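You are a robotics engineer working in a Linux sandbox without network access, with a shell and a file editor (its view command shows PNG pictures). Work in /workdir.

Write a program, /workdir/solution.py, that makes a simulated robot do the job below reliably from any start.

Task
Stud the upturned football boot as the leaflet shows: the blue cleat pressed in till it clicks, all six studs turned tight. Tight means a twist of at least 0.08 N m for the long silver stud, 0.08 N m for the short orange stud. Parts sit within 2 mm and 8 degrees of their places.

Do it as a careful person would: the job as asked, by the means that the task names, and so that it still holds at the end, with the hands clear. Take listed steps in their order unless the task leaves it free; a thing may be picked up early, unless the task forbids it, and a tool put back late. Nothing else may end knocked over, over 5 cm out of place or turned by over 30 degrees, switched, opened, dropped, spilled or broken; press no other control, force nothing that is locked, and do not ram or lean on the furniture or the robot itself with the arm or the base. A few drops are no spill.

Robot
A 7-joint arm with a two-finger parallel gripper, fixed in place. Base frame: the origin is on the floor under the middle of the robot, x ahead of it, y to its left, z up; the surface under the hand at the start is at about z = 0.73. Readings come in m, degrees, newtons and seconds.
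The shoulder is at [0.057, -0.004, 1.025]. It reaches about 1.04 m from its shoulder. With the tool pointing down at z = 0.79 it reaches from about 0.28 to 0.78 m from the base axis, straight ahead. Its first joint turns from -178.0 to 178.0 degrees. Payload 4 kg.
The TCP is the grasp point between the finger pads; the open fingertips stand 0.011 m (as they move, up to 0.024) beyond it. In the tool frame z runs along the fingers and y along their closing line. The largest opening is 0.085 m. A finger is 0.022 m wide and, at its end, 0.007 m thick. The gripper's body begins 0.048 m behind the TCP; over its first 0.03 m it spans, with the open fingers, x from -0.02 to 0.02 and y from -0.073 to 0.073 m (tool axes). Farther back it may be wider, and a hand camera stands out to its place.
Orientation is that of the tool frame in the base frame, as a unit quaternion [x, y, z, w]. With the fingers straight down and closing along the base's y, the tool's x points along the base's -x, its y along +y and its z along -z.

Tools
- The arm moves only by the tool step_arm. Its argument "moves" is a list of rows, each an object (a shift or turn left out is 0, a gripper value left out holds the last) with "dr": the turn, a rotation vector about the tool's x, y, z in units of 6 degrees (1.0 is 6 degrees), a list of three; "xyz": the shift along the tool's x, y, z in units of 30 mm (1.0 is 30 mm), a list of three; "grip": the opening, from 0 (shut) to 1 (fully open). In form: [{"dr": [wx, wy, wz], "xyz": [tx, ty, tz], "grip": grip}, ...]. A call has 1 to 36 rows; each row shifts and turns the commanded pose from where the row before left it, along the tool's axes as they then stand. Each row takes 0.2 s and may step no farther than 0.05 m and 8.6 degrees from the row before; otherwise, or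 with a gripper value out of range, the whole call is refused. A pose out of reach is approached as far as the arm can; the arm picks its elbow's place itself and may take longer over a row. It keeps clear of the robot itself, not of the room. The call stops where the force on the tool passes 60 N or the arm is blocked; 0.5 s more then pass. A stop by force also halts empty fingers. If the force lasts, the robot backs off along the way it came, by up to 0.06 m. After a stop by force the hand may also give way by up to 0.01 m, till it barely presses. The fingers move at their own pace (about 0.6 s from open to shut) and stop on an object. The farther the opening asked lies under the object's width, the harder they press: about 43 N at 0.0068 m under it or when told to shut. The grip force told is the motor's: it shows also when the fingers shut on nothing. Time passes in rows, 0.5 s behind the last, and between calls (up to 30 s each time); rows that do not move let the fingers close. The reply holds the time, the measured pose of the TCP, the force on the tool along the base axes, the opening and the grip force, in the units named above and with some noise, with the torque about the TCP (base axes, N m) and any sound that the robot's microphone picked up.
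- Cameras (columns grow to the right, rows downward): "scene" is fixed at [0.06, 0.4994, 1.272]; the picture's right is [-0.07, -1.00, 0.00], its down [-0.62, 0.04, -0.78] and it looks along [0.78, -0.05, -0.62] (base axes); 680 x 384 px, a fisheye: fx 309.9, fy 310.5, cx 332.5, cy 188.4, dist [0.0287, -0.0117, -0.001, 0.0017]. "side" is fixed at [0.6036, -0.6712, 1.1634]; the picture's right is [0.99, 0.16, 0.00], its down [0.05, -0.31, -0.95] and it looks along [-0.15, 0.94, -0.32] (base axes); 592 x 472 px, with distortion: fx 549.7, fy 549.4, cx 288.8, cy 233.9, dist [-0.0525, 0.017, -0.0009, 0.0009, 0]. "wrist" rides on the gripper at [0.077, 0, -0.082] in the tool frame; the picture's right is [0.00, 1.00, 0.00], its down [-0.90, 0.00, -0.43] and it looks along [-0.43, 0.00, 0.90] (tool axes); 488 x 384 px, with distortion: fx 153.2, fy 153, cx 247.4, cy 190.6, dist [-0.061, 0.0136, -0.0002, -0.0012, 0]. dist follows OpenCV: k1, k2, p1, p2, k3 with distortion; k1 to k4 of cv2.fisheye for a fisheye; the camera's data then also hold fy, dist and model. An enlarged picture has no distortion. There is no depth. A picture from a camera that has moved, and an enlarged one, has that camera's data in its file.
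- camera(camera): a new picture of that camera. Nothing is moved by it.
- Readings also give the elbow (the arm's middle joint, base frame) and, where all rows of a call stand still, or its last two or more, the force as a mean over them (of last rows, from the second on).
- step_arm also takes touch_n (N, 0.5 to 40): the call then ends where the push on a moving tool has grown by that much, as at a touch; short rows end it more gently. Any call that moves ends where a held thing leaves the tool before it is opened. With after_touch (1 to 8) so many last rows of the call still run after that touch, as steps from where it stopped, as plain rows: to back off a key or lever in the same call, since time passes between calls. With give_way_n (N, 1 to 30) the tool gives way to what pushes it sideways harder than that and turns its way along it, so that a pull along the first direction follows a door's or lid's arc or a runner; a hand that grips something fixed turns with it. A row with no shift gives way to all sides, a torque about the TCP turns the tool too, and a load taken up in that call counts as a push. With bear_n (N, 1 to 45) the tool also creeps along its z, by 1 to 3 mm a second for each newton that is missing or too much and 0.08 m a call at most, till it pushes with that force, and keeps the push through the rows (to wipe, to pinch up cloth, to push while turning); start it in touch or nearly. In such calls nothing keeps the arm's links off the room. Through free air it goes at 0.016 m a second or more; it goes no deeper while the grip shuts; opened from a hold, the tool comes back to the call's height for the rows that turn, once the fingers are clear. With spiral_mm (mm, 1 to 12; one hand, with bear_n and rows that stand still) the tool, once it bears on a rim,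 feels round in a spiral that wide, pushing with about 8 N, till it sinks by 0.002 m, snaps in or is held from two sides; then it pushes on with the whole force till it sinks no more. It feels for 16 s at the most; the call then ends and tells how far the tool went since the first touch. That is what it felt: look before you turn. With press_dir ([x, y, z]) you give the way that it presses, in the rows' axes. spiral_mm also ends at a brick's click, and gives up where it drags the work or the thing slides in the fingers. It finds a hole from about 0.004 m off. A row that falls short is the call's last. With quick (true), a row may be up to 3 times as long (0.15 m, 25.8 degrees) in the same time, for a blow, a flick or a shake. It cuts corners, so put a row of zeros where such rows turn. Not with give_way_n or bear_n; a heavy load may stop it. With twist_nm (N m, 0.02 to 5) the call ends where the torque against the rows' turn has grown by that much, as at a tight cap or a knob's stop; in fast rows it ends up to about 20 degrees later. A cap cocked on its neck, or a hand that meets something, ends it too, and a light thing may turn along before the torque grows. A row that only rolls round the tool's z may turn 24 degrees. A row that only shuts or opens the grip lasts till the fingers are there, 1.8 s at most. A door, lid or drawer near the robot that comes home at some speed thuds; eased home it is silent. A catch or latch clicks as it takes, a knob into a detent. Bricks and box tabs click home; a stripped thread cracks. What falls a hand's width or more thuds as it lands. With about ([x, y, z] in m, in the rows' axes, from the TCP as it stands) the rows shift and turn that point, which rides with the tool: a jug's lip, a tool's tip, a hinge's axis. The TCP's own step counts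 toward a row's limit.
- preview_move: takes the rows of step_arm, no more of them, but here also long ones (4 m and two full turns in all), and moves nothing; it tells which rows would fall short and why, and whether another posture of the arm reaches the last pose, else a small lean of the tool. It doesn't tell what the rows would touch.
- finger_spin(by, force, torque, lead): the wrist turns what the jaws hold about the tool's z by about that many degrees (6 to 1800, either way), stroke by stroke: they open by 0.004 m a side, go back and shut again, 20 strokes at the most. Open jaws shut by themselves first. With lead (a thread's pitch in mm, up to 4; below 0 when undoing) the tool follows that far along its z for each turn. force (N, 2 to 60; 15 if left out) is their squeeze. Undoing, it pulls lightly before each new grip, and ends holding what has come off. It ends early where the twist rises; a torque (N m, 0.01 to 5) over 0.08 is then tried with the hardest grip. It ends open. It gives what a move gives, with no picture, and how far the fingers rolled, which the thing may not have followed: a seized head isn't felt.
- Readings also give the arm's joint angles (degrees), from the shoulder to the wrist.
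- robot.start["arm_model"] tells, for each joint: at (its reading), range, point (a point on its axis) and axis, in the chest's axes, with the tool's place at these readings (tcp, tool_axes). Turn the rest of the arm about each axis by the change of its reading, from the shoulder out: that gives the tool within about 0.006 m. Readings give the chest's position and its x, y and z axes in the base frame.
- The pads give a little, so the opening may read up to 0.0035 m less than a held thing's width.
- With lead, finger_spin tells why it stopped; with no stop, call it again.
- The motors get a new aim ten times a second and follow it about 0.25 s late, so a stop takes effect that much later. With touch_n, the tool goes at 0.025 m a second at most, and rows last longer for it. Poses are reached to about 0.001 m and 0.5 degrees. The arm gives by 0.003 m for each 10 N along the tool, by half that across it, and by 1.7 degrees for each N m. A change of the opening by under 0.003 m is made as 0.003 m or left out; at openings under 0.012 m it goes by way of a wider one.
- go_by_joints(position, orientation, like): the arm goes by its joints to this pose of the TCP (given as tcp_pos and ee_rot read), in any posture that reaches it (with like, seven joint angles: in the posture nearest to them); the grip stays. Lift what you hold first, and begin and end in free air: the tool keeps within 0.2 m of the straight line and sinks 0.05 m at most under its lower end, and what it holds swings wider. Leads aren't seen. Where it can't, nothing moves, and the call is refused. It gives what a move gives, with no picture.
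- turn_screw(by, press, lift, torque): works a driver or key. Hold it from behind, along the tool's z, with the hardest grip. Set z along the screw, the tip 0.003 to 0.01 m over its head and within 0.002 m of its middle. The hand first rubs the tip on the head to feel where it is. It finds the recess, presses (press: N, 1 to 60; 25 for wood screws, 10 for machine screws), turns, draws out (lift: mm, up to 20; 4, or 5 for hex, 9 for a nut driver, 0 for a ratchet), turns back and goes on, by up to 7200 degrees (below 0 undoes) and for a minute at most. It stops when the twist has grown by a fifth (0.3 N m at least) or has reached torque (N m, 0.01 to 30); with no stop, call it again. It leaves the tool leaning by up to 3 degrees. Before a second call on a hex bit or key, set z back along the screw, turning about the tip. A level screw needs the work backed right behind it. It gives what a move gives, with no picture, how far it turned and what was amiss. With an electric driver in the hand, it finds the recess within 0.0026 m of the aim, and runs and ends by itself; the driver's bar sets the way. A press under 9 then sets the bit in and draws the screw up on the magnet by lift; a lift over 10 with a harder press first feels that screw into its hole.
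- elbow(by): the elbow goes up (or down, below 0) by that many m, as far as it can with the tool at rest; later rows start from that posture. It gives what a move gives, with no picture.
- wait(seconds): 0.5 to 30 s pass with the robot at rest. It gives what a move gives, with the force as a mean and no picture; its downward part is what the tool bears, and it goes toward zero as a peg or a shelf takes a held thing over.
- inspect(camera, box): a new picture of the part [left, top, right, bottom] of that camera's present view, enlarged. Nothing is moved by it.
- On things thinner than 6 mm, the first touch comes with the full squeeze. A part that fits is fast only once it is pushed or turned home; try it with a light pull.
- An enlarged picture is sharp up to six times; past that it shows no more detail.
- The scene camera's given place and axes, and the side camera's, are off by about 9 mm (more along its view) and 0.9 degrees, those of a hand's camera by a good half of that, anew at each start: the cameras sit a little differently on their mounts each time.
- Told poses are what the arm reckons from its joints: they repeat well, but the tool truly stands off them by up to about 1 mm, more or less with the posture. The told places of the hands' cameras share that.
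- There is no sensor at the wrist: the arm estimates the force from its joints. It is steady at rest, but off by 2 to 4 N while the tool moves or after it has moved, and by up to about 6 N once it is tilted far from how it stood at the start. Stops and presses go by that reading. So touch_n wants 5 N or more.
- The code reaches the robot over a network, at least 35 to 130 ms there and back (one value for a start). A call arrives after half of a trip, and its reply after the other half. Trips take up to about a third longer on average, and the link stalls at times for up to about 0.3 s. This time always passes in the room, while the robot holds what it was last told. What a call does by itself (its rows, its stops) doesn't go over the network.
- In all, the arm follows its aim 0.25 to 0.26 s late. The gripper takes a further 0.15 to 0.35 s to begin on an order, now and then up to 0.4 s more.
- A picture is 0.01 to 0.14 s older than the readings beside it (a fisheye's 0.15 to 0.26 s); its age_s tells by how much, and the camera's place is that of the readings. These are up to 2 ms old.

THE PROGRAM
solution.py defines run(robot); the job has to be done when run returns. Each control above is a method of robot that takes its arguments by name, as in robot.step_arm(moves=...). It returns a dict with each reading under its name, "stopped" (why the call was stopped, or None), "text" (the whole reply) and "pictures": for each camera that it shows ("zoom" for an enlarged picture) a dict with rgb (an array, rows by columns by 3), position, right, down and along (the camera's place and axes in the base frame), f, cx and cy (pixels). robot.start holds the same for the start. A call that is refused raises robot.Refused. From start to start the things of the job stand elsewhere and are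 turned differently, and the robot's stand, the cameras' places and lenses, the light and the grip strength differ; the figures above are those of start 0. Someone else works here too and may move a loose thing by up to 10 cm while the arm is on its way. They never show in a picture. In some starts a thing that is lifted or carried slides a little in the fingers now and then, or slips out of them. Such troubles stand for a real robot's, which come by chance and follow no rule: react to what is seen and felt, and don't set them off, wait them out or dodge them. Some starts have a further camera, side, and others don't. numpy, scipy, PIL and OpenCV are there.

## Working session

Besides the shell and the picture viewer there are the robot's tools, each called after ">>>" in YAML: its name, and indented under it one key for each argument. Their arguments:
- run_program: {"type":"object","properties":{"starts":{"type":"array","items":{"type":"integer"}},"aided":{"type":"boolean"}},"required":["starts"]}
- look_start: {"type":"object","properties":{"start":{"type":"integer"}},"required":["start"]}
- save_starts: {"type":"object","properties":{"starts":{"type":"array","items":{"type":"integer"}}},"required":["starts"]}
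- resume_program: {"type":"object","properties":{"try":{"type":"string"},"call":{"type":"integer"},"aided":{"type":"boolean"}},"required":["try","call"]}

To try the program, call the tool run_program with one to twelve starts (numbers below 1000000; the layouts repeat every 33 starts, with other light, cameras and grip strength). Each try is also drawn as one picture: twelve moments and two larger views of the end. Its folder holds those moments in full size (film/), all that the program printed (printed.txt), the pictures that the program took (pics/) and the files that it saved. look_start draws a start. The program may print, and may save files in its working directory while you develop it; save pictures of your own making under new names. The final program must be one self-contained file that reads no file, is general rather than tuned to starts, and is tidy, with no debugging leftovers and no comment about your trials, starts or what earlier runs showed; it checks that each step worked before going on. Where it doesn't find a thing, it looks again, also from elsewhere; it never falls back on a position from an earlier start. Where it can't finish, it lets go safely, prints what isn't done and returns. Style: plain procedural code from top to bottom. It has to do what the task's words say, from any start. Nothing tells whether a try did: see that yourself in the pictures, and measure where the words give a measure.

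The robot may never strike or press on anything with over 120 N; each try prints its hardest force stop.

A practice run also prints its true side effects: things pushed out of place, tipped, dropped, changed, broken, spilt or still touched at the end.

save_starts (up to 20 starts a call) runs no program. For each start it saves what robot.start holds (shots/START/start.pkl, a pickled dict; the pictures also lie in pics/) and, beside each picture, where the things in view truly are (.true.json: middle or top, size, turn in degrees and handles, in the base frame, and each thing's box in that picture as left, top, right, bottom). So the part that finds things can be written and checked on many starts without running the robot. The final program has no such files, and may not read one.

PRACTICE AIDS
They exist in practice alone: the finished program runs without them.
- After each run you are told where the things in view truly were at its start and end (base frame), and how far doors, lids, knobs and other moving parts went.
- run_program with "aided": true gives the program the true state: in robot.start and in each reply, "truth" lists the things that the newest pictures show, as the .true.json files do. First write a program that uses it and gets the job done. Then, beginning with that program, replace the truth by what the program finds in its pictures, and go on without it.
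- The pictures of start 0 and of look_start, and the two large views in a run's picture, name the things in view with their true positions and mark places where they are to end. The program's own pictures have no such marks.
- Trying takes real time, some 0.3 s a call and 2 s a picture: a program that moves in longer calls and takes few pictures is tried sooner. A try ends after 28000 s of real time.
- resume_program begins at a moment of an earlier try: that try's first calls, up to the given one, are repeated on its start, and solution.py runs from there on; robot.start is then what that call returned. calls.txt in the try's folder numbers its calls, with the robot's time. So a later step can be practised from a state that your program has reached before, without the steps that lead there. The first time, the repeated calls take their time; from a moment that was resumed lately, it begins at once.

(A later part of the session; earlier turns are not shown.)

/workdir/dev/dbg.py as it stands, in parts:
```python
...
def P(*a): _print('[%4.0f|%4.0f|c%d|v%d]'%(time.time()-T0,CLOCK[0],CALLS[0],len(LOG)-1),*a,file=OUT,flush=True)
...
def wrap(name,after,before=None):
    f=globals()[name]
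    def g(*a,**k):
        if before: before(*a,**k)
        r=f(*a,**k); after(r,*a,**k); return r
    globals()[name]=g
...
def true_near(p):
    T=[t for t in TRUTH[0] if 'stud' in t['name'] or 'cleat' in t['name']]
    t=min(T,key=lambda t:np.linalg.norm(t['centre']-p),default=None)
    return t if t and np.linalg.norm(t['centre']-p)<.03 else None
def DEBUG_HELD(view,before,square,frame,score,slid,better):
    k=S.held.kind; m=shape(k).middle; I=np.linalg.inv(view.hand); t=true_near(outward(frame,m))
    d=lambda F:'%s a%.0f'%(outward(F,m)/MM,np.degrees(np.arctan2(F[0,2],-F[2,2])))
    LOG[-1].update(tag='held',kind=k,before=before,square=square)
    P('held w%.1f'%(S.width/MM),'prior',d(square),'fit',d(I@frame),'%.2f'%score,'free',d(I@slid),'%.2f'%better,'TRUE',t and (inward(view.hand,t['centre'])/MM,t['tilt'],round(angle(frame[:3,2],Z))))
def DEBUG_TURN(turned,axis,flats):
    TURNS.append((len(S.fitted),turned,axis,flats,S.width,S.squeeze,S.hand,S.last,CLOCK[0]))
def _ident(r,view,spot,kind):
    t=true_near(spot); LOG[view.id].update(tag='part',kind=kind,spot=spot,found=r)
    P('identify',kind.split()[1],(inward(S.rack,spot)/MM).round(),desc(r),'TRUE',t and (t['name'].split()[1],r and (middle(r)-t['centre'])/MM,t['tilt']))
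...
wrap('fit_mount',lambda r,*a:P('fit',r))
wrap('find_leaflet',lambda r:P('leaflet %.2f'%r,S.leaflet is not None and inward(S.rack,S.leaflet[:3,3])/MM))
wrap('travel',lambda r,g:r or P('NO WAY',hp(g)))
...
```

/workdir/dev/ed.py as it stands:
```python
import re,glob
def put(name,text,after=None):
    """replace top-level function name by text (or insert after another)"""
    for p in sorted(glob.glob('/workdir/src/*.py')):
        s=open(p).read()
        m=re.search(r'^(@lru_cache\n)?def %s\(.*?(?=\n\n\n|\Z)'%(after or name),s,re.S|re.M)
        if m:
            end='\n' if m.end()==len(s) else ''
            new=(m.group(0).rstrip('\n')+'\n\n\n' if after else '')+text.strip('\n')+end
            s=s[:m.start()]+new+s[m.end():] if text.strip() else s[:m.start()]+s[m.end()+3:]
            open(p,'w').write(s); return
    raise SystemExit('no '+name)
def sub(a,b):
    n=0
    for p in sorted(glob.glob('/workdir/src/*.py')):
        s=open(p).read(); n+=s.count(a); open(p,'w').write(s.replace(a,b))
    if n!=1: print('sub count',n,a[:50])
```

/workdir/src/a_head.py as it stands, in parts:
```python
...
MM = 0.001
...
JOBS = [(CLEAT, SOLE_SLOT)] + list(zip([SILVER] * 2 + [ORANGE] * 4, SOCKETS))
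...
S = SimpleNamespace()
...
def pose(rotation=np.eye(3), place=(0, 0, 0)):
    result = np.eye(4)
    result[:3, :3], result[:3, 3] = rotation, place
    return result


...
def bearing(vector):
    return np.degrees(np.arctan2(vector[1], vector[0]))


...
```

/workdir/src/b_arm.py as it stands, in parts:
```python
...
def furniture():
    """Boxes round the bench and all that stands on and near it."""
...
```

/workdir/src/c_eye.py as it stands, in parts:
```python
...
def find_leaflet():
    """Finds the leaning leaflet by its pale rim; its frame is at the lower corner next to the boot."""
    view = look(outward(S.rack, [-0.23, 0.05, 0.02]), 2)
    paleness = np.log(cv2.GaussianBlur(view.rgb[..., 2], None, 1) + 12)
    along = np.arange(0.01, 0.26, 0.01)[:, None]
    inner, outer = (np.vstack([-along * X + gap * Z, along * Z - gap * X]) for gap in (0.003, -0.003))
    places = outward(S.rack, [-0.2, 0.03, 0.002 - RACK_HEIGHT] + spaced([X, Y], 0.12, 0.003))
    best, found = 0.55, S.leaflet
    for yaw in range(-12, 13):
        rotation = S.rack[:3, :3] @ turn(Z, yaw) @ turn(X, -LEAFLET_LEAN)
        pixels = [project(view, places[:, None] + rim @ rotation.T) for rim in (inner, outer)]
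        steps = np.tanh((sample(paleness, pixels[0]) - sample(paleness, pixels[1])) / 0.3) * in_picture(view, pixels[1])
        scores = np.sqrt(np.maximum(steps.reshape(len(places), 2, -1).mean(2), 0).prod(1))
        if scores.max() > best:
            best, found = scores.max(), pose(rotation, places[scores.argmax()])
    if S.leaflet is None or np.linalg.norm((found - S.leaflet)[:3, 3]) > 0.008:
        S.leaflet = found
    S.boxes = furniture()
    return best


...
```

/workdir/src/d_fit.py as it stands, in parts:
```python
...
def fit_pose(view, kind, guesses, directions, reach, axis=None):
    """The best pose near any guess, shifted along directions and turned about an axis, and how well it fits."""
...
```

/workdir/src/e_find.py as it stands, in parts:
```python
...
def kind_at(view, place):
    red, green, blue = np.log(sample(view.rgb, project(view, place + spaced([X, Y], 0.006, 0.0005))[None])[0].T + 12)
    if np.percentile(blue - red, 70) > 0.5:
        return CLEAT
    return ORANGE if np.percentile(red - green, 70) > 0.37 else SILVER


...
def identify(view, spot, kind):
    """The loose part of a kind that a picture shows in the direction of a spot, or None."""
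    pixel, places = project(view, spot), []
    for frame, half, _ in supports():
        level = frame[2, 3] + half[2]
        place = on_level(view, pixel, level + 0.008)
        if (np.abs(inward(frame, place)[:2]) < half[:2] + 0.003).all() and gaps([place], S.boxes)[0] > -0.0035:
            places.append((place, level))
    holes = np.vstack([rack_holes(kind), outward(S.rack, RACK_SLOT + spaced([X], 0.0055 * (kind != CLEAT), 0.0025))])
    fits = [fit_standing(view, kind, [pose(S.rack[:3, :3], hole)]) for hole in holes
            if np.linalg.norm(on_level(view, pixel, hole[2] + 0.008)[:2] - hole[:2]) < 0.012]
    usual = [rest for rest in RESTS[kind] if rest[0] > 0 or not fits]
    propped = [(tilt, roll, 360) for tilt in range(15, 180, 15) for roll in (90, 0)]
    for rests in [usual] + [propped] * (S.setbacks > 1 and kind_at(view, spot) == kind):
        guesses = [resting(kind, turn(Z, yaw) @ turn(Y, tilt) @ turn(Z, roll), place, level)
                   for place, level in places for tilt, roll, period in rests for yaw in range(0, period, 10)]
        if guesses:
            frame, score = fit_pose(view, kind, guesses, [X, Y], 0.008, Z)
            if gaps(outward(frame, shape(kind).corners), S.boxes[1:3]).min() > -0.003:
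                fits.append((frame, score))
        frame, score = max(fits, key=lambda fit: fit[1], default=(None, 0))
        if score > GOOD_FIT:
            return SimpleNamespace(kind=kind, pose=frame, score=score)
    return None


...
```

```bash
cd /workdir; export OMP_NUM_THREADS=1; cat > /tmp/e.py <<'EOF'
exec(open('/workdir/dev/ed.py').read())
sub('''    for rests in [usual] + [propped] * (S.setbacks > 1 and kind_at(view, spot) == kind):
''','''    is_missed = S.setbacks > 1 and kind == kind_at(view, spot) == JOBS[len(S.fitted)][0]
    for rests, reach in [(usual, 0.008)] + [(usual + propped, 0.011)] * is_missed:
''')
sub('fit_pose(view, kind, guesses, [X, Y], 0.008, Z)','fit_pose(view, kind, guesses, [X, Y], reach, Z)')
sub('''    S.boxes = furniture()
    return best
''','''    S.boxes = furniture()
''')
p='/workdir/src/g_do.py'
open(p+'x','w').writelines(l for l in open(p) if not re.match(r'\s+(P|DEBUG_HELD|DEBUG_TURN)\(',l))
import os; os.replace(p+'x',p)
for p in sorted(glob.glob('/workdir/src/*.py')):
    s=open(p).read().strip('\n')+'\n'
    open(p,'w').write(s if 'a_head' in p else '\n\n'+s)
s=open('/workdir/dev/dbg.py').read()
s=s.replace("P('leaflet %.2f'%r,","P('leaflet',")
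s=s.replace("def _ident(r,view,spot,kind):","""HF=[]
def _fh(r,view,guess,rolled,tilts):
    HF.append(r)
    if len(tilts)>1: DEBUG_HELD(view,S.held.pose,np.linalg.inv(S.hand)@guess,*HF[-2],*r)
wrap('fit_held',_fh)
wrap('roll',lambda r,axis,hold,a,b:DEBUG_TURN((a,b),axis,.016))
wrap('standing_part',lambda r,k,w:P('standing',r and round(bearing(r.pose[:3,0])%60),true_near(w.seat)))
wrap('press_cleat',lambda r,w:P('pressed',S.clicked))
wrap('come_over_socket',lambda r,w:P('sole miss',(r[:3,3]-w.seat)/MM))
def _ident(r,view,spot,kind):""")
open('/workdir/dev/dbg.py','w').write(s)
EOF
python3 /tmp/e.py; cat src/*.py > /tmp/final.py; python3 -m pyflakes /tmp/final.py; awk 'length>120{print FILENAME":"FNR": "length": "$0}' src/*.py; wc /tmp/final.py; grep -n -i -e debug -e 'true_' -e ' P(' -e 'start ' /tmp/final.py
```

```text
src/b_arm.py:256: 124:     for share, level, v in product(np.linspace(0, 1, 5), (0.05, 0.08, 0.12, 0.175, 0.24, 0.32), (None, -0.015, 0.03, 0.08)):
src/b_arm.py:273: 123:     costs = swing_length(postures[:, None], postures) + 0.1 + (height + 6 * np.maximum(0.03 - v, 0)) * (S.held is not None)
src/c_eye.py:108: 122:         goal = pose(pointing(heading, 30), S.arm.shoulder * (X + Y) + reach * turn(Z, heading) @ X + (BENCH_Z + 0.38) * Z)
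src/c_eye.py:216: 121:     S.boxes, S.leaflet, S.leaflet_shifted, S.setbacks, S.chance = robot_stand(), None, False, 0, np.random.default_rng(0)
src/d_fit.py:24: 121:         solids = [lathed([(2.35, 0), (2.35, -5.4), (1.8, -6)]), lathed([(9.24, 0), (9.24, 8.6)], 6), lathed(DOMES[kind])]
src/d_fit.py:117: 125:     return (np.clip((blue - red - 0.35) / 0.2, 0, 1) * close - np.clip((limit - blue + red) / 0.15, 0, 1)).astype(np.float32)
src/d_fit.py:121: 121:     """The blue outside a part's silhouette and the ground inside it, as a share of its area, for each of some shifts."""
src/f_plan.py:75: 124:                 can_reach(pose(S.rack[:3, :3] @ pointing(heading), hole + 0.003 * Z), 0.03, boxes) for heading in (0, 180)):
src/f_plan.py:137: 123:     merit = room - 0.01 * np.linalg.norm(places - middle(part), axis=1) - 0.1 * np.abs(inward(S.rack, places)[:, 1] - 0.04)
src/f_plan.py:151: 136:     places = list(product(free_spots(part, boxes), bearing(S.rack[:3, 0]) + np.array([-80, -100, -65, -115, -45, 0, 45, 90, 135, 180])))
src/f_plan.py:157: 130:         poses = [resting(part.kind, turn(Z, direction + off) @ turn(Y, tilt) @ turn(Z, roll), spot + aside * S.rack[:3, 1], level)
src/f_plan.py:177: 125:         if can_reach(shifted(put, 0.004 * Z), opening_for(part, hand) + 0.008, boxes) and (index is None or is_handy(index)):
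src/f_plan.py:203: 125:                         for heading, pitch, height in product((180, 165, 195, 0, 90, 270), range(0, 71, 10), (0.003, 0.0115))
src/f_plan.py:224: 132:             merits[heading] = min(hand_room(hand, 0.025, boxes) / 0.007 - 0.15, (0.72 - stretch) / 0.025, (158 - abs(roll)) / 15, 1)
src/g_do.py:87: 123:         frame, score = fit_pose(view, S.held.kind, guesses, [way, closing / 8], 0.008, closing if len(tilts) > 1 else None)
src/g_do.py:194: 121:     """What to do next to get one of some parts: a deed, the part for it, and the hand's first and last pose; or None."""
src/g_do.py:437: 122:     print(f"Not done, still to be fitted: {', '.join(left)}." if left else "The cleat is in and all six studs are tight.")
 1573  9737 75840 /tmp/final.py
557:    start = np.r_[S.mount_error[:3, 3] / MM, turn_between(pose(), S.mount_error), 100 * (S.focal_error - 1),
610:    start = robot.start
1497:            work.turned += start - end
python3.13: No module named pyflakes
```

```bash
cd /workdir && ls && ls src dev && wc -l src/*.py && awk 'length>120' src/*.py | wc -l
```

```text
dev
mont.py
pics
runs
shots
solution.py
src
start0
v
dev:
cov.py
cov2.py
dbg.py
ed.py
f1.py
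f2.py
f3.py
geo.pkl
geo.py
geo2.py
geo3.py
geo4.pkl
geo4.py
h1.py
h2.py
h3.py
h4.py
h5.py
h6.py
h7.py
h8.py
h9.py
kin0.py
l1.py
l2.py
lib0.py
man0.py
mk.sh
o1.py
o2.py
o3.py
off.py
r1.py
r2.py
r3.py
r4.py
r5.py
r6.py
r7.py
racks.pkl
racks.py
rs.py
s1.py
s2.py
s3.py
s4.py
s5.py
s6.py
s7.py
sim.py
t1.py
t2.py
t3.py
t4.py
t5.py
t6.py
t7.py
t8.py
tr.sh
v1.py
w1.py
x19.py

src:
a_head.py
b_arm.py
c_eye.py
d_fit.py
e_find.py
f_plan.py
g_do.py
  116 src/a_head.py
  293 src/b_arm.py
  216 src/c_eye.py
  164 src/d_fit.py
  113 src/e_find.py
  234 src/f_plan.py
  437 src/g_do.py
 1573 total
17
```

```bash
cd /workdir && cat src/a_head.py src/b_arm.py src/c_eye.py
```

```text
"""Studs an upturned football boot: the cleat, then the heel studs, then the forefoot studs.

The parts lie loose on the bench. Each is first stood up in the wooden rack, then taken from above
and fitted. Only the hand's camera is used; its mount is measured on the holes of rack and sole.
Lengths are in m and angles in degrees. A pose is a 4 x 4 matrix in the base frame; a pose of the
hand has its origin midway between the ends of the nearly shut fingers.
"""
from functools import lru_cache
from heapq import heappop, heappush
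from itertools import product
from types import SimpleNamespace

import cv2
import numpy as np
from scipy.optimize import least_squares
from scipy.spatial import ConvexHull
from scipy.spatial.transform import Rotation

MM = 0.001
X, Y, Z = np.eye(3)
BENCH_Z = 0.73
FULL_OPENING = 0.085
FINGER_END = 0.0243
LEAFLET_LEAN = 29

# The rack's frame: on its top, x towards the slot, y towards the boot.
RACK_HEIGHT = 0.016
RACK_HOLES = np.array([[-0.138 + 0.046 * k, 0, 0] for k in range(6)])
RACK_SLOT = np.array([0.138, 0, 0])
RACK_HOLE_RADIUS = 0.0031

# The boot's frame: on the sole, x towards the toe. The first two sockets are the heel's.
SOLE_HEIGHT = 0.133
SOCKETS = np.array([[-92.7, 21.5, 0], [-92.7, -21.5, 0], [26.65, 29.9, 0], [26.65, -28.1, 0],
                    [92.9, 20.4, 0], [92.9, -26.6, 0]]) * MM
SOLE_SLOT = np.array([58.4, -0.9, 0]) * MM
SOCKET_RADIUS = 0.0049          # with its brass rim

CLEAT, SILVER, ORANGE = "blue cleat", "long silver stud", "short orange stud"
DOMES = {SILVER: [(7.7, 8.6), (6.6, 14.3), (5.3, 17.8), (4, 19)], ORANGE: [(7.6, 8.6), (6.35, 11.35), (4.1, 14)]}

# The ways in which a part can rest: tilt of its axis, roll about it, and the turn after which it looks the same.
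RESTS = {CLEAT: [(90, 90, 360), (90, 0, 360), (180, 0, 180), (56, 90, 360), (0, 0, 180)],
         SILVER: [(90, 90, 360), (104, 90, 360), (180, 0, 60), (44, 90, 360), (0, 0, 60)],
         ORANGE: [(90, 90, 360), (122, 90, 360), (180, 0, 60), (44, 90, 360), (0, 0, 60)]}

WAIST = 0.0045 * Z              # where the fingers hold a part
JOBS = [(CLEAT, SOLE_SLOT)] + list(zip([SILVER] * 2 + [ORANGE] * 4, SOCKETS))
THREAD_PITCH = 0.0008
THREAD_TURN = (1500, 2900)      # the least and the most that a stud takes from the mouth of its socket to its seat
LIGHT_GRIP = 0.0135             # with this grip, a twist of about 0.2 N m makes a stud's corners pry the fingers open
RISE = 0.035                    # how far over a part the hand's short way down to it begins
RAKE_OPENING = 0.004
GOOD_FIT = 0.75
ATTEMPTS = 8

S = SimpleNamespace()


# ---------------------------------------------------------------- poses

def unit(vector):
    return vector / np.maximum(np.linalg.norm(vector, axis=-1, keepdims=True), 1e-12)


def turn(axis, degrees):
    return cv2.Rodrigues(np.asarray(axis, float) * np.radians(degrees))[0]


def pose(rotation=np.eye(3), place=(0, 0, 0)):
    result = np.eye(4)
    result[:3, :3], result[:3, 3] = rotation, place
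    return result


def shifted(frame, by):
    return pose(frame[:3, :3], frame[:3, 3] + by)


def outward(frame, points):
    """Points given in a frame, as seen from outside it."""
    return np.asarray(points) @ frame[:3, :3].T + frame[:3, 3]


def inward(frame, points):
    return (np.asarray(points) - frame[:3, 3]) @ frame[:3, :3]


def bearing(vector):
    return np.degrees(np.arctan2(vector[1], vector[0]))


def wrapped(degrees, period=360):
    return (degrees + period / 2) % period - period / 2


def angle(a, b):
    return np.degrees(np.arccos(np.clip(unit(a) @ unit(b), -1, 1)))


def turn_between(a, b):
    """The rotation vector from pose a to pose b, in the axes of a."""
    return Rotation.from_matrix(a[:3, :3].T @ b[:3, :3]).as_rotvec(degrees=True)


def blend(a, b, share):
    return pose(a[:3, :3] @ turn(turn_between(a, b), share), a[:3, 3] + share * (b[:3, 3] - a[:3, 3]))


def pointing(heading, pitch=0):
    """Fingers down, the camera's side towards heading; pitch swings the fingertips that way."""
    return turn(Z, heading) @ np.diag([1.0, -1, -1]) @ turn(Y, pitch)


def heading_of(hand):
    return bearing(np.cross(Z, hand[:3, 1]))


# ---------------------------------------------------------------- kinematics

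def forward(joints):
    """The hand's pose and each joint's point and axis."""
    frame, points, axes = S.arm.chest, [], []
    for point, axis, change in zip(S.arm.points, S.arm.axes, joints - S.arm.at):
        points.append(outward(frame, point))
        axes.append(frame[:3, :3] @ axis)
        rotation = turn(axis, change)
        frame = frame @ pose(rotation, point - rotation @ point)
    return frame @ S.arm.hand, np.array(points), np.array(axes)


def solve_joints(goal, joints):
    """Joint angles for a pose, from a first guess, with the elbow kept up; None if out of reach."""
    stiffness = np.array([0.01, 0.01, 1, 0.01, 0.06, 0.01, 0.01])
    eased = np.array([0, 0, 1, 0, 1, 0, 0])
    for step in range(30):
        hand, points, axes = forward(joints)
        miss = np.r_[goal[:3, 3] - hand[:3, 3], 0.3 * hand[:3, :3] @ np.radians(turn_between(hand, goal))]
        if step > 12 and np.linalg.norm(miss) < 0.0003:
            return joints
        jacobian = np.c_[np.cross(axes, hand[:3, 3] - points), 0.3 * axes].T * np.pi / 180
        give = jacobian.T / stiffness[:, None]
        relax = -0.4 * eased * joints * (step < 12)
        change = relax + give @ np.linalg.solve(jacobian @ give + 1e-7 * np.eye(6), miss - jacobian @ relax)
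        joints = np.clip(joints + change * min(1, 25 / (np.abs(change).max() + 1e-9)), *S.arm.limits)
    return None


def is_sound(joints):
    """Whether a posture has the elbow up, play in the wrist and the arm's links off the room."""
    return joints is not None and (np.abs(joints[2::2]) < [55, 125, 166]).all() and arm_room(joints) > 0


def posture(goal):
    """A sound posture for a pose, or None."""
    wrist = goal[:3, 3] - S.arm.hand_length * goal[:3, 2] - S.arm.shoulder
    if np.hypot(*wrist[:2]) < 0.16 or np.linalg.norm(wrist) > 0.735:
        return None
    roll = wrapped(heading_of(goal) - bearing(wrist))
    found = [solve_joints(goal, np.array([bearing(wrist), 40, 0, 90, 0, bend, roll])) for bend in (50, -40)]
    return min(filter(is_sound, found), key=lambda joints: abs(joints[4]) + 0.7 * abs(joints[6]), default=None)


# ---------------------------------------------------------------- room

def block(frame, xs, ys, zs, rounding=0):
    """A box given by its spans in a frame, in mm: its own frame, its half sizes and the radius of its upright edges."""
    spans = np.array([xs, ys, zs]) * MM
    return frame @ pose(place=spans.mean(1)), np.ptp(spans, axis=1) / 2, rounding * MM


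def robot_stand():
    return [block(pose(), (-160, 175), (-160, 235), (0, 745)), block(pose(), (-125, -35), (115, 205), (700, 1600))]


def supports():
    """Boxes on whose tops a part can lie, the bench first."""
    return [block(S.rack, (-660, 800), (-61, 280), (-76, -16)),
            block(S.rack, (-162, 162), (-17.5, 17.5), (-30, 0)),
            block(S.boot, (-135, 135), (-55, 55), (-150, -121)),                    # the plate under the boot
            block(S.boot, (-134, 50), (-40, 40), (-50, 0), 38),                     # heel
            block(S.boot, (-20, 134), (-51, 50), (-50, 0), 49)]                     # forefoot


def furniture():
    """Boxes round the bench and all that stands on and near it."""
    if S.leaflet is None:
        leaflet = [block(S.rack, (-650, -130), (-60, 265), (-20, 260))]
    else:
        leaflet = [block(S.leaflet, (-430, 3), (-4, 8), (-3, 310)),                 # sheet
                   block(S.leaflet, (-430, -70), (0, 170), (0, 310)),               # brace
                   block(S.leaflet @ pose(turn(X, LEAFLET_LEAN)), (-430, 2), (0, 195), (-20, 2))]
    return supports() + robot_stand() + leaflet + [
        block(S.boot, (-132, 75), (-33, 33), (-90, -50), 33),                       # collar and laces
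        block(S.boot, (-110, -40), (-30, 30), (-123, -90), 30),                     # post
        block(S.boot, (-40, -22), (-46, 53), (-123, 5)),                            # strap
        block(S.rack, (-900, 900), (265, 400), (-60, 900)),                         # wall
        block(S.rack, (258, 322), (5, 150), (-30, 12)),                             # block of heel tips
        block(S.rack, (345, 600), (5, 265), (-30, 160)),                            # shoes on their stand
        block(S.rack, (-1200, -650), (-90, 280), (-700, 1200))]                     # shelves


def gaps(points, boxes):
    """Each point's distance from the nearest box; below 0 inside one."""
    def beyond(a, b):
        return np.sqrt(np.maximum(a, 0) ** 2 + np.maximum(b, 0) ** 2) + np.minimum(np.maximum(a, b), 0)

    points, nearest = np.transpose(points), 1.0
    for frame, half, rounding in boxes:
        x, y, z = np.abs(frame[:3, :3].T @ (points - frame[:3, 3:])) - half[:, None]
        nearest = np.minimum(nearest, beyond(beyond(x + rounding, y + rounding) - rounding, z))
    return nearest


def lattice(xs, ys, zs, pitch):
    """Points that fill a box given in mm."""
    ticks = [np.linspace(a, b, int(np.ceil((b - a) / pitch)) + 1) for a, b in (xs, ys, zs)]
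    return np.array(list(product(*ticks))) * MM


def hand_shape(opening):
    """Points on the hand at an opening, and the room that each wants round it."""
    key = round(opening / MM)
    if key not in S.hand_shapes:
        y = key / 2
        end = np.sqrt(57.5 ** 2 - (y - 5.5) ** 2) - 57.4
        finger = [(lattice((-11, 11), (y, y + 7), (end - 18, 0), 4), 0.5),
                  (lattice((-7, 7), (y + 7, y + 12), (end - 20, end - 4), 5), 0.5),
                  (lattice((-11, 11), (y, y + 14), (end - 39, end - 18), 8), 1.5),
                  (lattice((-19, 19), (y, y + 15), (end - 58, end - 39), 12), 2),
                  (lattice((-14, 14), (y + 15, y + 31), (end - 58, end - 44), 12), 2),
                  (lattice((-20, 20), (0, 24 + 0.6 * y), (-125, -58), 14), 2.5),
                  (lattice((-9, 9), (30, 50 + 0.55 * y), (-80, -63), 14), 2),
                  (lattice((-14, 14), (30, 61 + 0.3 * y), (-112, -80), 14), 2.5)]
        ring = np.array([turn(Z, a) @ X for a in range(0, 360, 20)])
        pieces = finger + [(points * [1, -1, 1], room) for points, room in finger] + [
            (np.vstack([(ring * (39 if z > -160 else 46) + z * Z) * MM for z in range(-118, -300, -18)]), 4),
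            (lattice((-56, -30), (-17, 17), (-145, -100), 15), 4),                  # box opposite the camera
            (lattice((66, 103), (-15, 15), (-138, -98), 15), 5),                    # camera
            (lattice((40, 66), (-8, 8), (-150, -120), 15), 5),                      # its bracket
            (lattice((40, 80), (-46, 46), (-192, -162), 16), 4)]                    # housing on the wrist
        S.hand_shapes[key] = (np.vstack([points for points, _ in pieces]),
                              np.concatenate([np.full(len(points), room * MM) for points, room in pieces]))
    return S.hand_shapes[key]


def hand_room(hand, opening, boxes):
    points, wanted = hand_shape(opening)
    return (gaps(outward(hand, points), boxes) - wanted).min()


def arm_room(joints):
    points = forward(joints)[1]
    spine = np.vstack([np.linspace(points[a], points[b], 8) for a, b in ((1, 3), (3, 5), (5, 6))])
    return gaps(spine, S.boxes).min() - 0.062


def box_round(part):
    return pose(part.pose[:3, :3], middle(part)), np.ptp(shape(part.kind).corners, axis=0) / 2, 0.002


def obstacles(but=None):
    """The furniture and all parts on the bench or the boot, but for one."""
    return S.boxes + [box_round(part) for part in S.parts + S.fitted if part is not but]


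# ---------------------------------------------------------------- moving

def expect(condition, trouble):
    if not condition:
        raise RuntimeError(trouble)


def note(reply):
    """Takes the readings over from a reply."""
    S.hand = pose(Rotation.from_quat(reply["ee_rot"]).as_matrix(), reply["tcp_pos"]) @ pose(place=FINGER_END * Z)
    S.joints, S.width, S.squeeze = np.array(reply["joint angles"]), reply["width"], reply["finger_force"]
    heard = reply["text"].partition("heard:")[2].split("\n")[0]
    S.clicked = S.clicked or "snap" in heard or "click" in heard
    if reply["stopped"] or np.linalg.norm(S.hand[:3, 3] - S.aim[:3, 3]) > 0.02:
        S.aim = S.hand
    return reply


def rest():
    return note(S.robot.step_arm(moves=[{}]))


def grip(opening):
    return note(S.robot.step_arm(moves=[{"grip": float(opening / FULL_OPENING)}]))


def follow(way, **options):
    """Moves the hand through some poses, a row to each. Rows count to 0.1 mm and 0.01 degrees."""
    tool, rows = S.aim @ pose(place=-FINGER_END * Z), []
    for hand in way:
        shift, rotation = inward(tool, outward(hand, -FINGER_END * Z)).round(4), turn_between(tool, hand).round(2)
        rows.append({"xyz": (shift / 0.03).tolist(), "dr": (rotation / 6).tolist()})
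        tool = tool @ pose(turn(rotation, 1), shift)
    reply = S.robot.step_arm(moves=rows, **options)
    S.aim = tool @ pose(place=FINGER_END * Z)
    return note(reply)


def slide(goal, stride=0.015, **options):
    """Moves the hand along a straight line."""
    count = int(np.clip(np.ceil(max(np.linalg.norm(goal[:3, 3] - S.aim[:3, 3]) / stride,
                                    np.linalg.norm(turn_between(S.aim, goal)) / 8)), 1, 36))
    return follow([blend(S.aim, goal, (k + 1) / count) for k in range(count)], **options)


def settle(goal, within=0.0004):
    """Slides to a pose in free air and takes out what the arm misses it by, as long as that helps."""
    slide(goal, 0.008)
    corrected = 0
    for _ in range(5):
        miss = goal[:3, 3] - S.hand[:3, 3]
        corrected += 0.7 * miss
        if np.linalg.norm(miss * [1, 1, 0.5]) < within or np.linalg.norm(corrected) > 0.004:
            break
        S.aim = shifted(S.aim, -0.7 * miss)
        slide(goal)


def swing(goal, first, last):
    """Swings from one posture to another, in legs so short that the tool neither sags nor strays far."""
    tool = np.array([outward(forward(joints)[0], -FINGER_END * Z) for joints in np.linspace(first, last, 9)])
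    line, reply = np.linspace(tool[0], tool[-1], 9), None
    if tool[:, 2].min() > line[:, 2].min() - 0.025 and np.linalg.norm(tool - line, axis=1).max() < 0.1:
        try:
            reply = S.robot.go_by_joints(position=outward(goal, -FINGER_END * Z).tolist(), like=last.tolist(),
                                         orientation=Rotation.from_matrix(goal[:3, :3]).as_quat().tolist())
            S.aim = goal
            note(reply)
        except S.robot.Refused:
            reply = slide(goal) if swing_length(first, last) < 0.1 else None
    if reply is None:
        halfway = (first + last) / 2
        swing(forward(halfway)[0], first, halfway)
        swing(goal, halfway, last)
    else:
        expect(not reply["stopped"], f"the arm was stopped on its way: {reply['stopped']}")


def swing_length(first, last):
    """About how far the hand's outermost point goes between two postures."""
    return np.linalg.norm(np.radians(last - first) * [0.8, 0.8, 0.6, 0.6, 0.35, 0.35, 0.12], axis=-1)


def swing_is_clear(first, last, boxes):
    """Whether the way between two postures is free, and keeps a carried part over the bench."""
    ends = [forward(joints)[0] for joints in (first, last)]
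    front = min(0, *(inward(S.rack, end[:3, 3])[1] for end in ends)) - 0.02
    least = np.minimum([hand_room(end, S.width, boxes) for end in ends], 0.002) - 0.001
    share, room, length = 0, 0.008, swing_length(first, last) + 1e-6
    while (share := share + np.clip(room, 0.008, 0.05) / length) < 1:
        joints = first + share * (last - first)
        hand = forward(joints)[0]
        room = hand_room(hand, S.width, boxes)
        if room < min(0.008, *(least + 0.05 * length * np.array([share, 1 - share]))) or arm_room(joints) < 0:
            return False
        if S.held is not None:
            place = outward(hand, middle(S.held))
            if gaps([place], boxes)[0] < 0.017 or inward(S.rack, place)[1] < front:
                return False
    return True


def stops_between(goal, last, boxes):
    """Free poses, with their postures, at several heights over the way from the hand to a pose."""
    stops = []
    for share, level, v in product(np.linspace(0, 1, 5), (0.05, 0.08, 0.12, 0.175, 0.24, 0.32), (None, -0.015, 0.03, 0.08)):
        guess, place = S.joints + share * (last - S.joints), inward(S.rack, blend(S.aim, goal, share)[:3, 3])
        stop = pose(forward(guess)[0][:3, :3], outward(S.rack, [place[0], v or place[1], level - RACK_HEIGHT]))
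        if hand_room(stop, S.width, boxes) > 0.01:
            stops.append((stop, solve_joints(stop, guess)))
    return [stop for stop in stops if stop[1] is not None]


def route(goal):
    """A short, low and free way to a pose, or None. Each leg holds a pose, the posture before and the one there."""
    last, boxes = posture(goal), obstacles()
    if last is None or hand_room(goal, S.width, boxes) < 0:
        return None
    if swing_is_clear(S.joints, last, boxes):
        return [(goal, S.joints, last)]
    poses, postures = map(np.array, zip((S.aim, S.joints), *stops_between(goal, last, boxes), (goal, last)))
    _, v, height = inward(S.rack, poses[:, :3, 3]).T
    costs = swing_length(postures[:, None], postures) + 0.1 + (height + 6 * np.maximum(0.03 - v, 0)) * (S.held is not None)
    np.fill_diagonal(costs, 0)
    queue, reached = [(0, 0, [0, 0])], set()
    while queue:
        _, cost, way = heappop(queue)
        if way[-1] in reached or not swing_is_clear(*postures[way[-2:]], boxes):
            continue
        if way[-1] == len(poses) - 1:
            return [(poses[b], postures[a], postures[b]) for a, b in zip(way[1:], way[2:])]
        reached.add(way[-1])
        for stop, more in enumerate(costs[way[-1]]):
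            heappush(queue, (cost + more + 1.5 * costs[stop, -1], cost + more, way + [stop]))
    return None


def travel(goal):
    """Goes to a pose round the obstacles; tells whether there was a way."""
    way = route(goal)
    for leg in way or []:
        swing(*leg)
    return way is not None


# ---------------------------------------------------------------- pictures

def told_frame(picture):
    axes = np.array([picture["right"], picture["down"], picture["along"]]).T
    return pose(Rotation.from_matrix(axes).as_matrix(), picture["position"])


def enlarge(pixel, times):
    """An enlarged picture of the hand camera's view round a pixel."""
    size = np.array(S.lens["rgb"].shape[1::-1])
    half = size / times / 2
    pixel = np.clip(pixel, half, size - half)
    picture = S.robot.inspect(camera="wrist", box=np.r_[pixel - half, pixel + half].tolist())["pictures"]["zoom"]
    return SimpleNamespace(rgb=np.asarray(picture["rgb"], np.float32), told=told_frame(picture), f=picture["f"],
                           centre=np.array([picture["cx"], picture["cy"]]) - 0.5, hand=S.hand, width=S.width)


def look(point, times=6):
    """An enlarged picture round a point of the room."""
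    lens = S.lens
    matrix = np.array([[lens["f"], 0, lens["cx"]], [0, lens.get("fy", lens["f"]), lens["cy"]], [0, 0, 1]])
    ray = inward(S.hand @ S.mount @ S.mount_error, point)
    pixel = cv2.projectPoints(ray[None], np.zeros(3), np.zeros(3), matrix, np.array(lens.get("dist", np.zeros(5))))[0]
    return enlarge(pixel.ravel(), times)


def eye(view):
    return view.told @ S.mount_error


def project(view, points):
    rays = inward(eye(view), points)
    return rays[..., :2] / np.maximum(rays[..., 2:], 0.01) * view.f * S.focal_error + view.centre


def on_level(view, pixels, z):
    """Where the rays through pixels meet the level z."""
    flat = (np.asarray(pixels) - view.centre) / (view.f * S.focal_error)
    camera = eye(view)
    rays = np.concatenate([flat, np.ones_like(flat[..., :1])], -1) @ camera[:3, :3].T
    return camera[:3, 3] + rays * (z - camera[2, 3]) / np.minimum(rays[..., 2:], -0.05)


def sample(image, pixels, border=cv2.BORDER_REPLICATE):
    return cv2.remap(image, np.clip(pixels, -9999, 9999).astype(np.float32), None, cv2.INTER_LINEAR, borderMode=border)


def in_picture(view, pixels, rim=3):
    return np.all((pixels > rim) & (pixels < np.array(view.rgb.shape[1::-1]) - 1 - rim), axis=-1)


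def viewpoint(point, heading, pitch, distance, above=0):
    """The hand's pose that has a point at a distance from the camera, by an angle above its axis."""
    camera = pose(pointing(heading, pitch)) @ S.mount @ S.mount_error
    return pose(pointing(heading, pitch), point - outward(camera, distance * turn(X, above) @ Z))


# ---------------------------------------------------------------- rack, boot and the camera's mount

def dark_spots(view, middle, reach, radius, pitch):
    """Middles of the round dark holes in a level square round a point, the clearest first."""
    rim = int(round(1.55 * radius / pitch))
    ticks = np.arange(-int(reach / pitch) - rim, int(reach / pitch) + rim + 1) * pitch
    places = middle + ticks[None, :, None] * X + ticks[:, None, None] * Y
    pixels = project(view, places)
    flat = sample(np.ascontiguousarray(view.rgb[..., 2]), pixels)
    disc = np.clip(np.hypot(*np.mgrid[-rim:rim + 1, -rim:rim + 1]) - radius / pitch + 0.5, 0, 1).astype(np.float32)
    likeness = cv2.matchTemplate(flat, disc, cv2.TM_CCOEFF_NORMED)
    inside, around = (cv2.matchTemplate(flat, mask / mask.sum(), cv2.TM_CCORR) for mask in (1 - disc, disc))
    seen = cv2.erode(in_picture(view, pixels).astype(np.uint8), np.ones_like(disc, np.uint8))[rim:-rim, rim:-rim]
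    peaks = ((likeness == cv2.dilate(likeness, np.ones_like(disc, np.uint8))) & (likeness > 0.76)
             & (inside < 0.75 * around) & (around > 30) & (seen > 0))
    spots = []
    for row, column in sorted(np.argwhere(peaks[1:-1, 1:-1]) + 1, key=lambda at: -likeness[tuple(at)]):
        lines = np.array([likeness[row, column - 1:column + 2], likeness[row - 1:row + 2, column]])
        offset = (lines[:, 2] - lines[:, 0]) / (2 * lines @ [-1, 2, -1] + 1e-9)
        spots.append(places[row + rim, column + rim] + np.r_[offset, 0] * pitch)
    return spots


def hole_near(view, place, radius, reach=0.004):
    spots = dark_spots(view, place, reach, radius, 0.0002)
    return spots[0] if spots else None


def match_holes(spots, pattern):
    """The level frame in which all holes of a pattern fall on spots, or None."""
    spots, best, least = np.reshape(spots, (-1, 3)), None, 0.0035
    span = pattern[-1] - pattern[0]
    scales = np.linalg.norm(spots[:, None] - spots, axis=2) / np.linalg.norm(span)
    for first, last in np.argwhere(np.abs(scales - 1) < 0.07):
        rotation = turn(Z, bearing(spots[last] - spots[first]) - bearing(span))
        holes = spots[first] + scales[first, last] * (pattern - pattern[0]) @ rotation.T
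        miss = np.linalg.norm(holes[:, None] - spots, axis=2).min(1)
        if np.sort(miss)[-1] < least:
            best, least = pose(rotation, holes.mean(0) - rotation @ pattern.mean(0)), np.sort(miss)[-1]
    return best


def find_boot():
    """Searches the bench from above, from several places if need be, for the six sockets of the sole."""
    slide(shifted(S.aim, max(0, BENCH_Z + 0.38 - S.aim[2, 3]) * Z), 0.03)
    first = np.clip(bearing(S.hand[:3, 3] - S.arm.shoulder), -30, 30)
    size = np.array(S.lens["rgb"].shape[1::-1])
    for heading, reach in ((first, 0.39), (0, 0.42), (-45, 0.40), (45, 0.40), (-20, 0.46), (20, 0.46)):
        goal = pose(pointing(heading, 30), S.arm.shoulder * (X + Y) + reach * turn(Z, heading) @ X + (BENCH_Z + 0.38) * Z)
        joints = posture(goal)
        if joints is None:
            continue
        swing(goal, S.joints, joints)
        spots = []
        for tile in product((0.5, 0.3, 0.7, 0.12, 0.88), (0.3, 0.5, 0.12)):
            view = enlarge(size * tile, 3.5)
            middle = on_level(view, size / 2, BENCH_Z + SOLE_HEIGHT)
            spots += dark_spots(view, middle, 0.3, SOCKET_RADIUS, 0.0008)[:40]
            boot = match_holes(spots, SOCKETS)
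            if boot is not None:
                return boot
    return None


def fit_mount(views, reach):
    """Fits the camera's mount and the places of rack and boot to the holes in the pictures.

    Tells how many holes of the rack and of the boot agree with the fit.
    """
    found = []
    for view, (index, (frame, holes, radius)) in product(views, enumerate(
            ((S.rack, RACK_HOLES, RACK_HOLE_RADIUS), (S.boot, SOCKETS, SOCKET_RADIUS)))):
        for hole in holes[in_picture(view, project(view, outward(frame, holes)))]:
            spot = hole_near(view, outward(frame, hole), radius, reach)
            if spot is not None:
                found.append((view, index, hole, project(view, spot), np.linalg.norm(spot - eye(view)[:3, 3]) / view.f))
    if not found:
        return 0, 0

    def misses(values):
        S.mount_error, S.focal_error = pose(turn(values[3:6], 1), values[:3] * MM), 1 + values[6] / 100
        S.rack, S.boot = frames = [pose(turn(Z, v[3]), v[:3] * MM) for v in (values[7:11], values[11:])]
        seen = [(project(view, outward(frames[index], hole)) - pixel) * scale / MM
                for view, index, hole, pixel, scale in found]
        expected = [(S.rack[2, 3] - BENCH_Z - RACK_HEIGHT) / 0.001,
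                    (S.boot[2, 3] - S.rack[2, 3] - SOLE_HEIGHT + RACK_HEIGHT) / 0.005]
        return np.concatenate(seen + [values[:7] / [20, 20, 20, 2, 2, 2, 1], expected])

    start = np.r_[S.mount_error[:3, 3] / MM, turn_between(pose(), S.mount_error), 100 * (S.focal_error - 1),
                  S.rack[:3, 3] / MM, bearing(S.rack[:3, 0]), S.boot[:3, 3] / MM, bearing(S.boot[:3, 0])]
    left = misses(least_squares(misses, start, loss="soft_l1", f_scale=0.5, max_nfev=60).x)
    agree = np.linalg.norm(left[:2 * len(found)].reshape(-1, 2), axis=1) < 1
    return np.bincount([entry[1] for entry in found], agree, 2)


def find_leaflet():
    """Finds the leaning leaflet by its pale rim; its frame is at the lower corner next to the boot."""
    view = look(outward(S.rack, [-0.23, 0.05, 0.02]), 2)
    paleness = np.log(cv2.GaussianBlur(view.rgb[..., 2], None, 1) + 12)
    along = np.arange(0.01, 0.26, 0.01)[:, None]
    inner, outer = (np.vstack([-along * X + gap * Z, along * Z - gap * X]) for gap in (0.003, -0.003))
    places = outward(S.rack, [-0.2, 0.03, 0.002 - RACK_HEIGHT] + spaced([X, Y], 0.12, 0.003))
    best, found = 0.55, S.leaflet
    for yaw in range(-12, 13):
        rotation = S.rack[:3, :3] @ turn(Z, yaw) @ turn(X, -LEAFLET_LEAN)
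        pixels = [project(view, places[:, None] + rim @ rotation.T) for rim in (inner, outer)]
        steps = np.tanh((sample(paleness, pixels[0]) - sample(paleness, pixels[1])) / 0.3) * in_picture(view, pixels[1])
        scores = np.sqrt(np.maximum(steps.reshape(len(places), 2, -1).mean(2), 0).prod(1))
        if scores.max() > best:
            best, found = scores.max(), pose(rotation, places[scores.argmax()])
    if S.leaflet is None or np.linalg.norm((found - S.leaflet)[:3, 3]) > 0.008:
        S.leaflet = found
    S.boxes = furniture()


def measure_bench():
    """Finds boot, rack and leaflet, and measures them and the camera's mount from several sides."""
    S.boot = find_boot()
    expect(S.boot is not None, "the boot was not found")
    S.rack = S.boot @ pose(place=[0, -0.158, RACK_HEIGHT - SOLE_HEIGHT])
    S.boxes, views = furniture(), []
    for x, y, heading, pitch, distance in ((0, 0.07, 90, 25, 0.38), (0, 0.06, 0, 20, 0.37), (-0.02, 0.05, -75, 5, 0.36),
                                           (-0.03, 0, -60, 0, 0.2), (0, 0, 20, 15, 0.19), (0.05, 0, 100, 40, 0.2)):
        aim = outward(S.rack, [x, y, 0])
        if not any(travel(viewpoint(aim, bearing(S.rack[:3, 0]) + heading + other, pitch, distance, 5))
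                   for other in (0, 25, -25, -70)):
            continue
        rest()
        if y > 0:
            views += [look(outward(frame, [along, 0, 0]), times) for frame, along, times in (
                (S.rack, -0.09, 5), (S.rack, 0.05, 5), (S.boot, -0.09, 5), (S.boot, 0.06, 4))]
        else:
            views.append(look(aim, 2.6))
        fit_mount(views, 0.016)
        if S.leaflet is None:
            find_leaflet()
    expect(min(fit_mount(views, 0.003)) >= 8, "the holes of the rack and the boot could not be measured")
    S.boxes = furniture()


def set_up(robot):
    start = robot.start
    model = start["arm_model"]
    vars(S).clear()
    S.robot, S.aim, S.held, S.hand_shapes, S.clicked = robot, pose(), None, {}, False
    S.parts, S.fitted, S.doubtful = [], [], []
    note(start)
    S.lens = start["pictures"]["wrist"]
    S.mount, S.mount_error, S.focal_error = np.linalg.inv(S.hand) @ told_frame(S.lens), pose(), 1.0
    S.arm = SimpleNamespace(
        chest=pose(np.array(start["chest axes"]).T, start["chest position"]), at=np.array(model["at"]),
        points=np.array(model["point"]), axes=unit(np.array(model["axis"])),
        limits=(np.array(model["range"]) + [4, -4]).T,
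        hand=pose(np.array(model["tool_axes"]).T, model["tcp"]) @ pose(place=FINGER_END * Z))
    S.arm.shoulder = outward(S.arm.chest, S.arm.points[0] * (X + Y) + S.arm.points[1] * Z)
    S.arm.hand_length = np.linalg.norm(S.arm.hand[:3, 3] - S.arm.points[5])
    S.boxes, S.leaflet, S.leaflet_shifted, S.setbacks, S.chance = robot_stand(), None, False, 0, np.random.default_rng(0)
```

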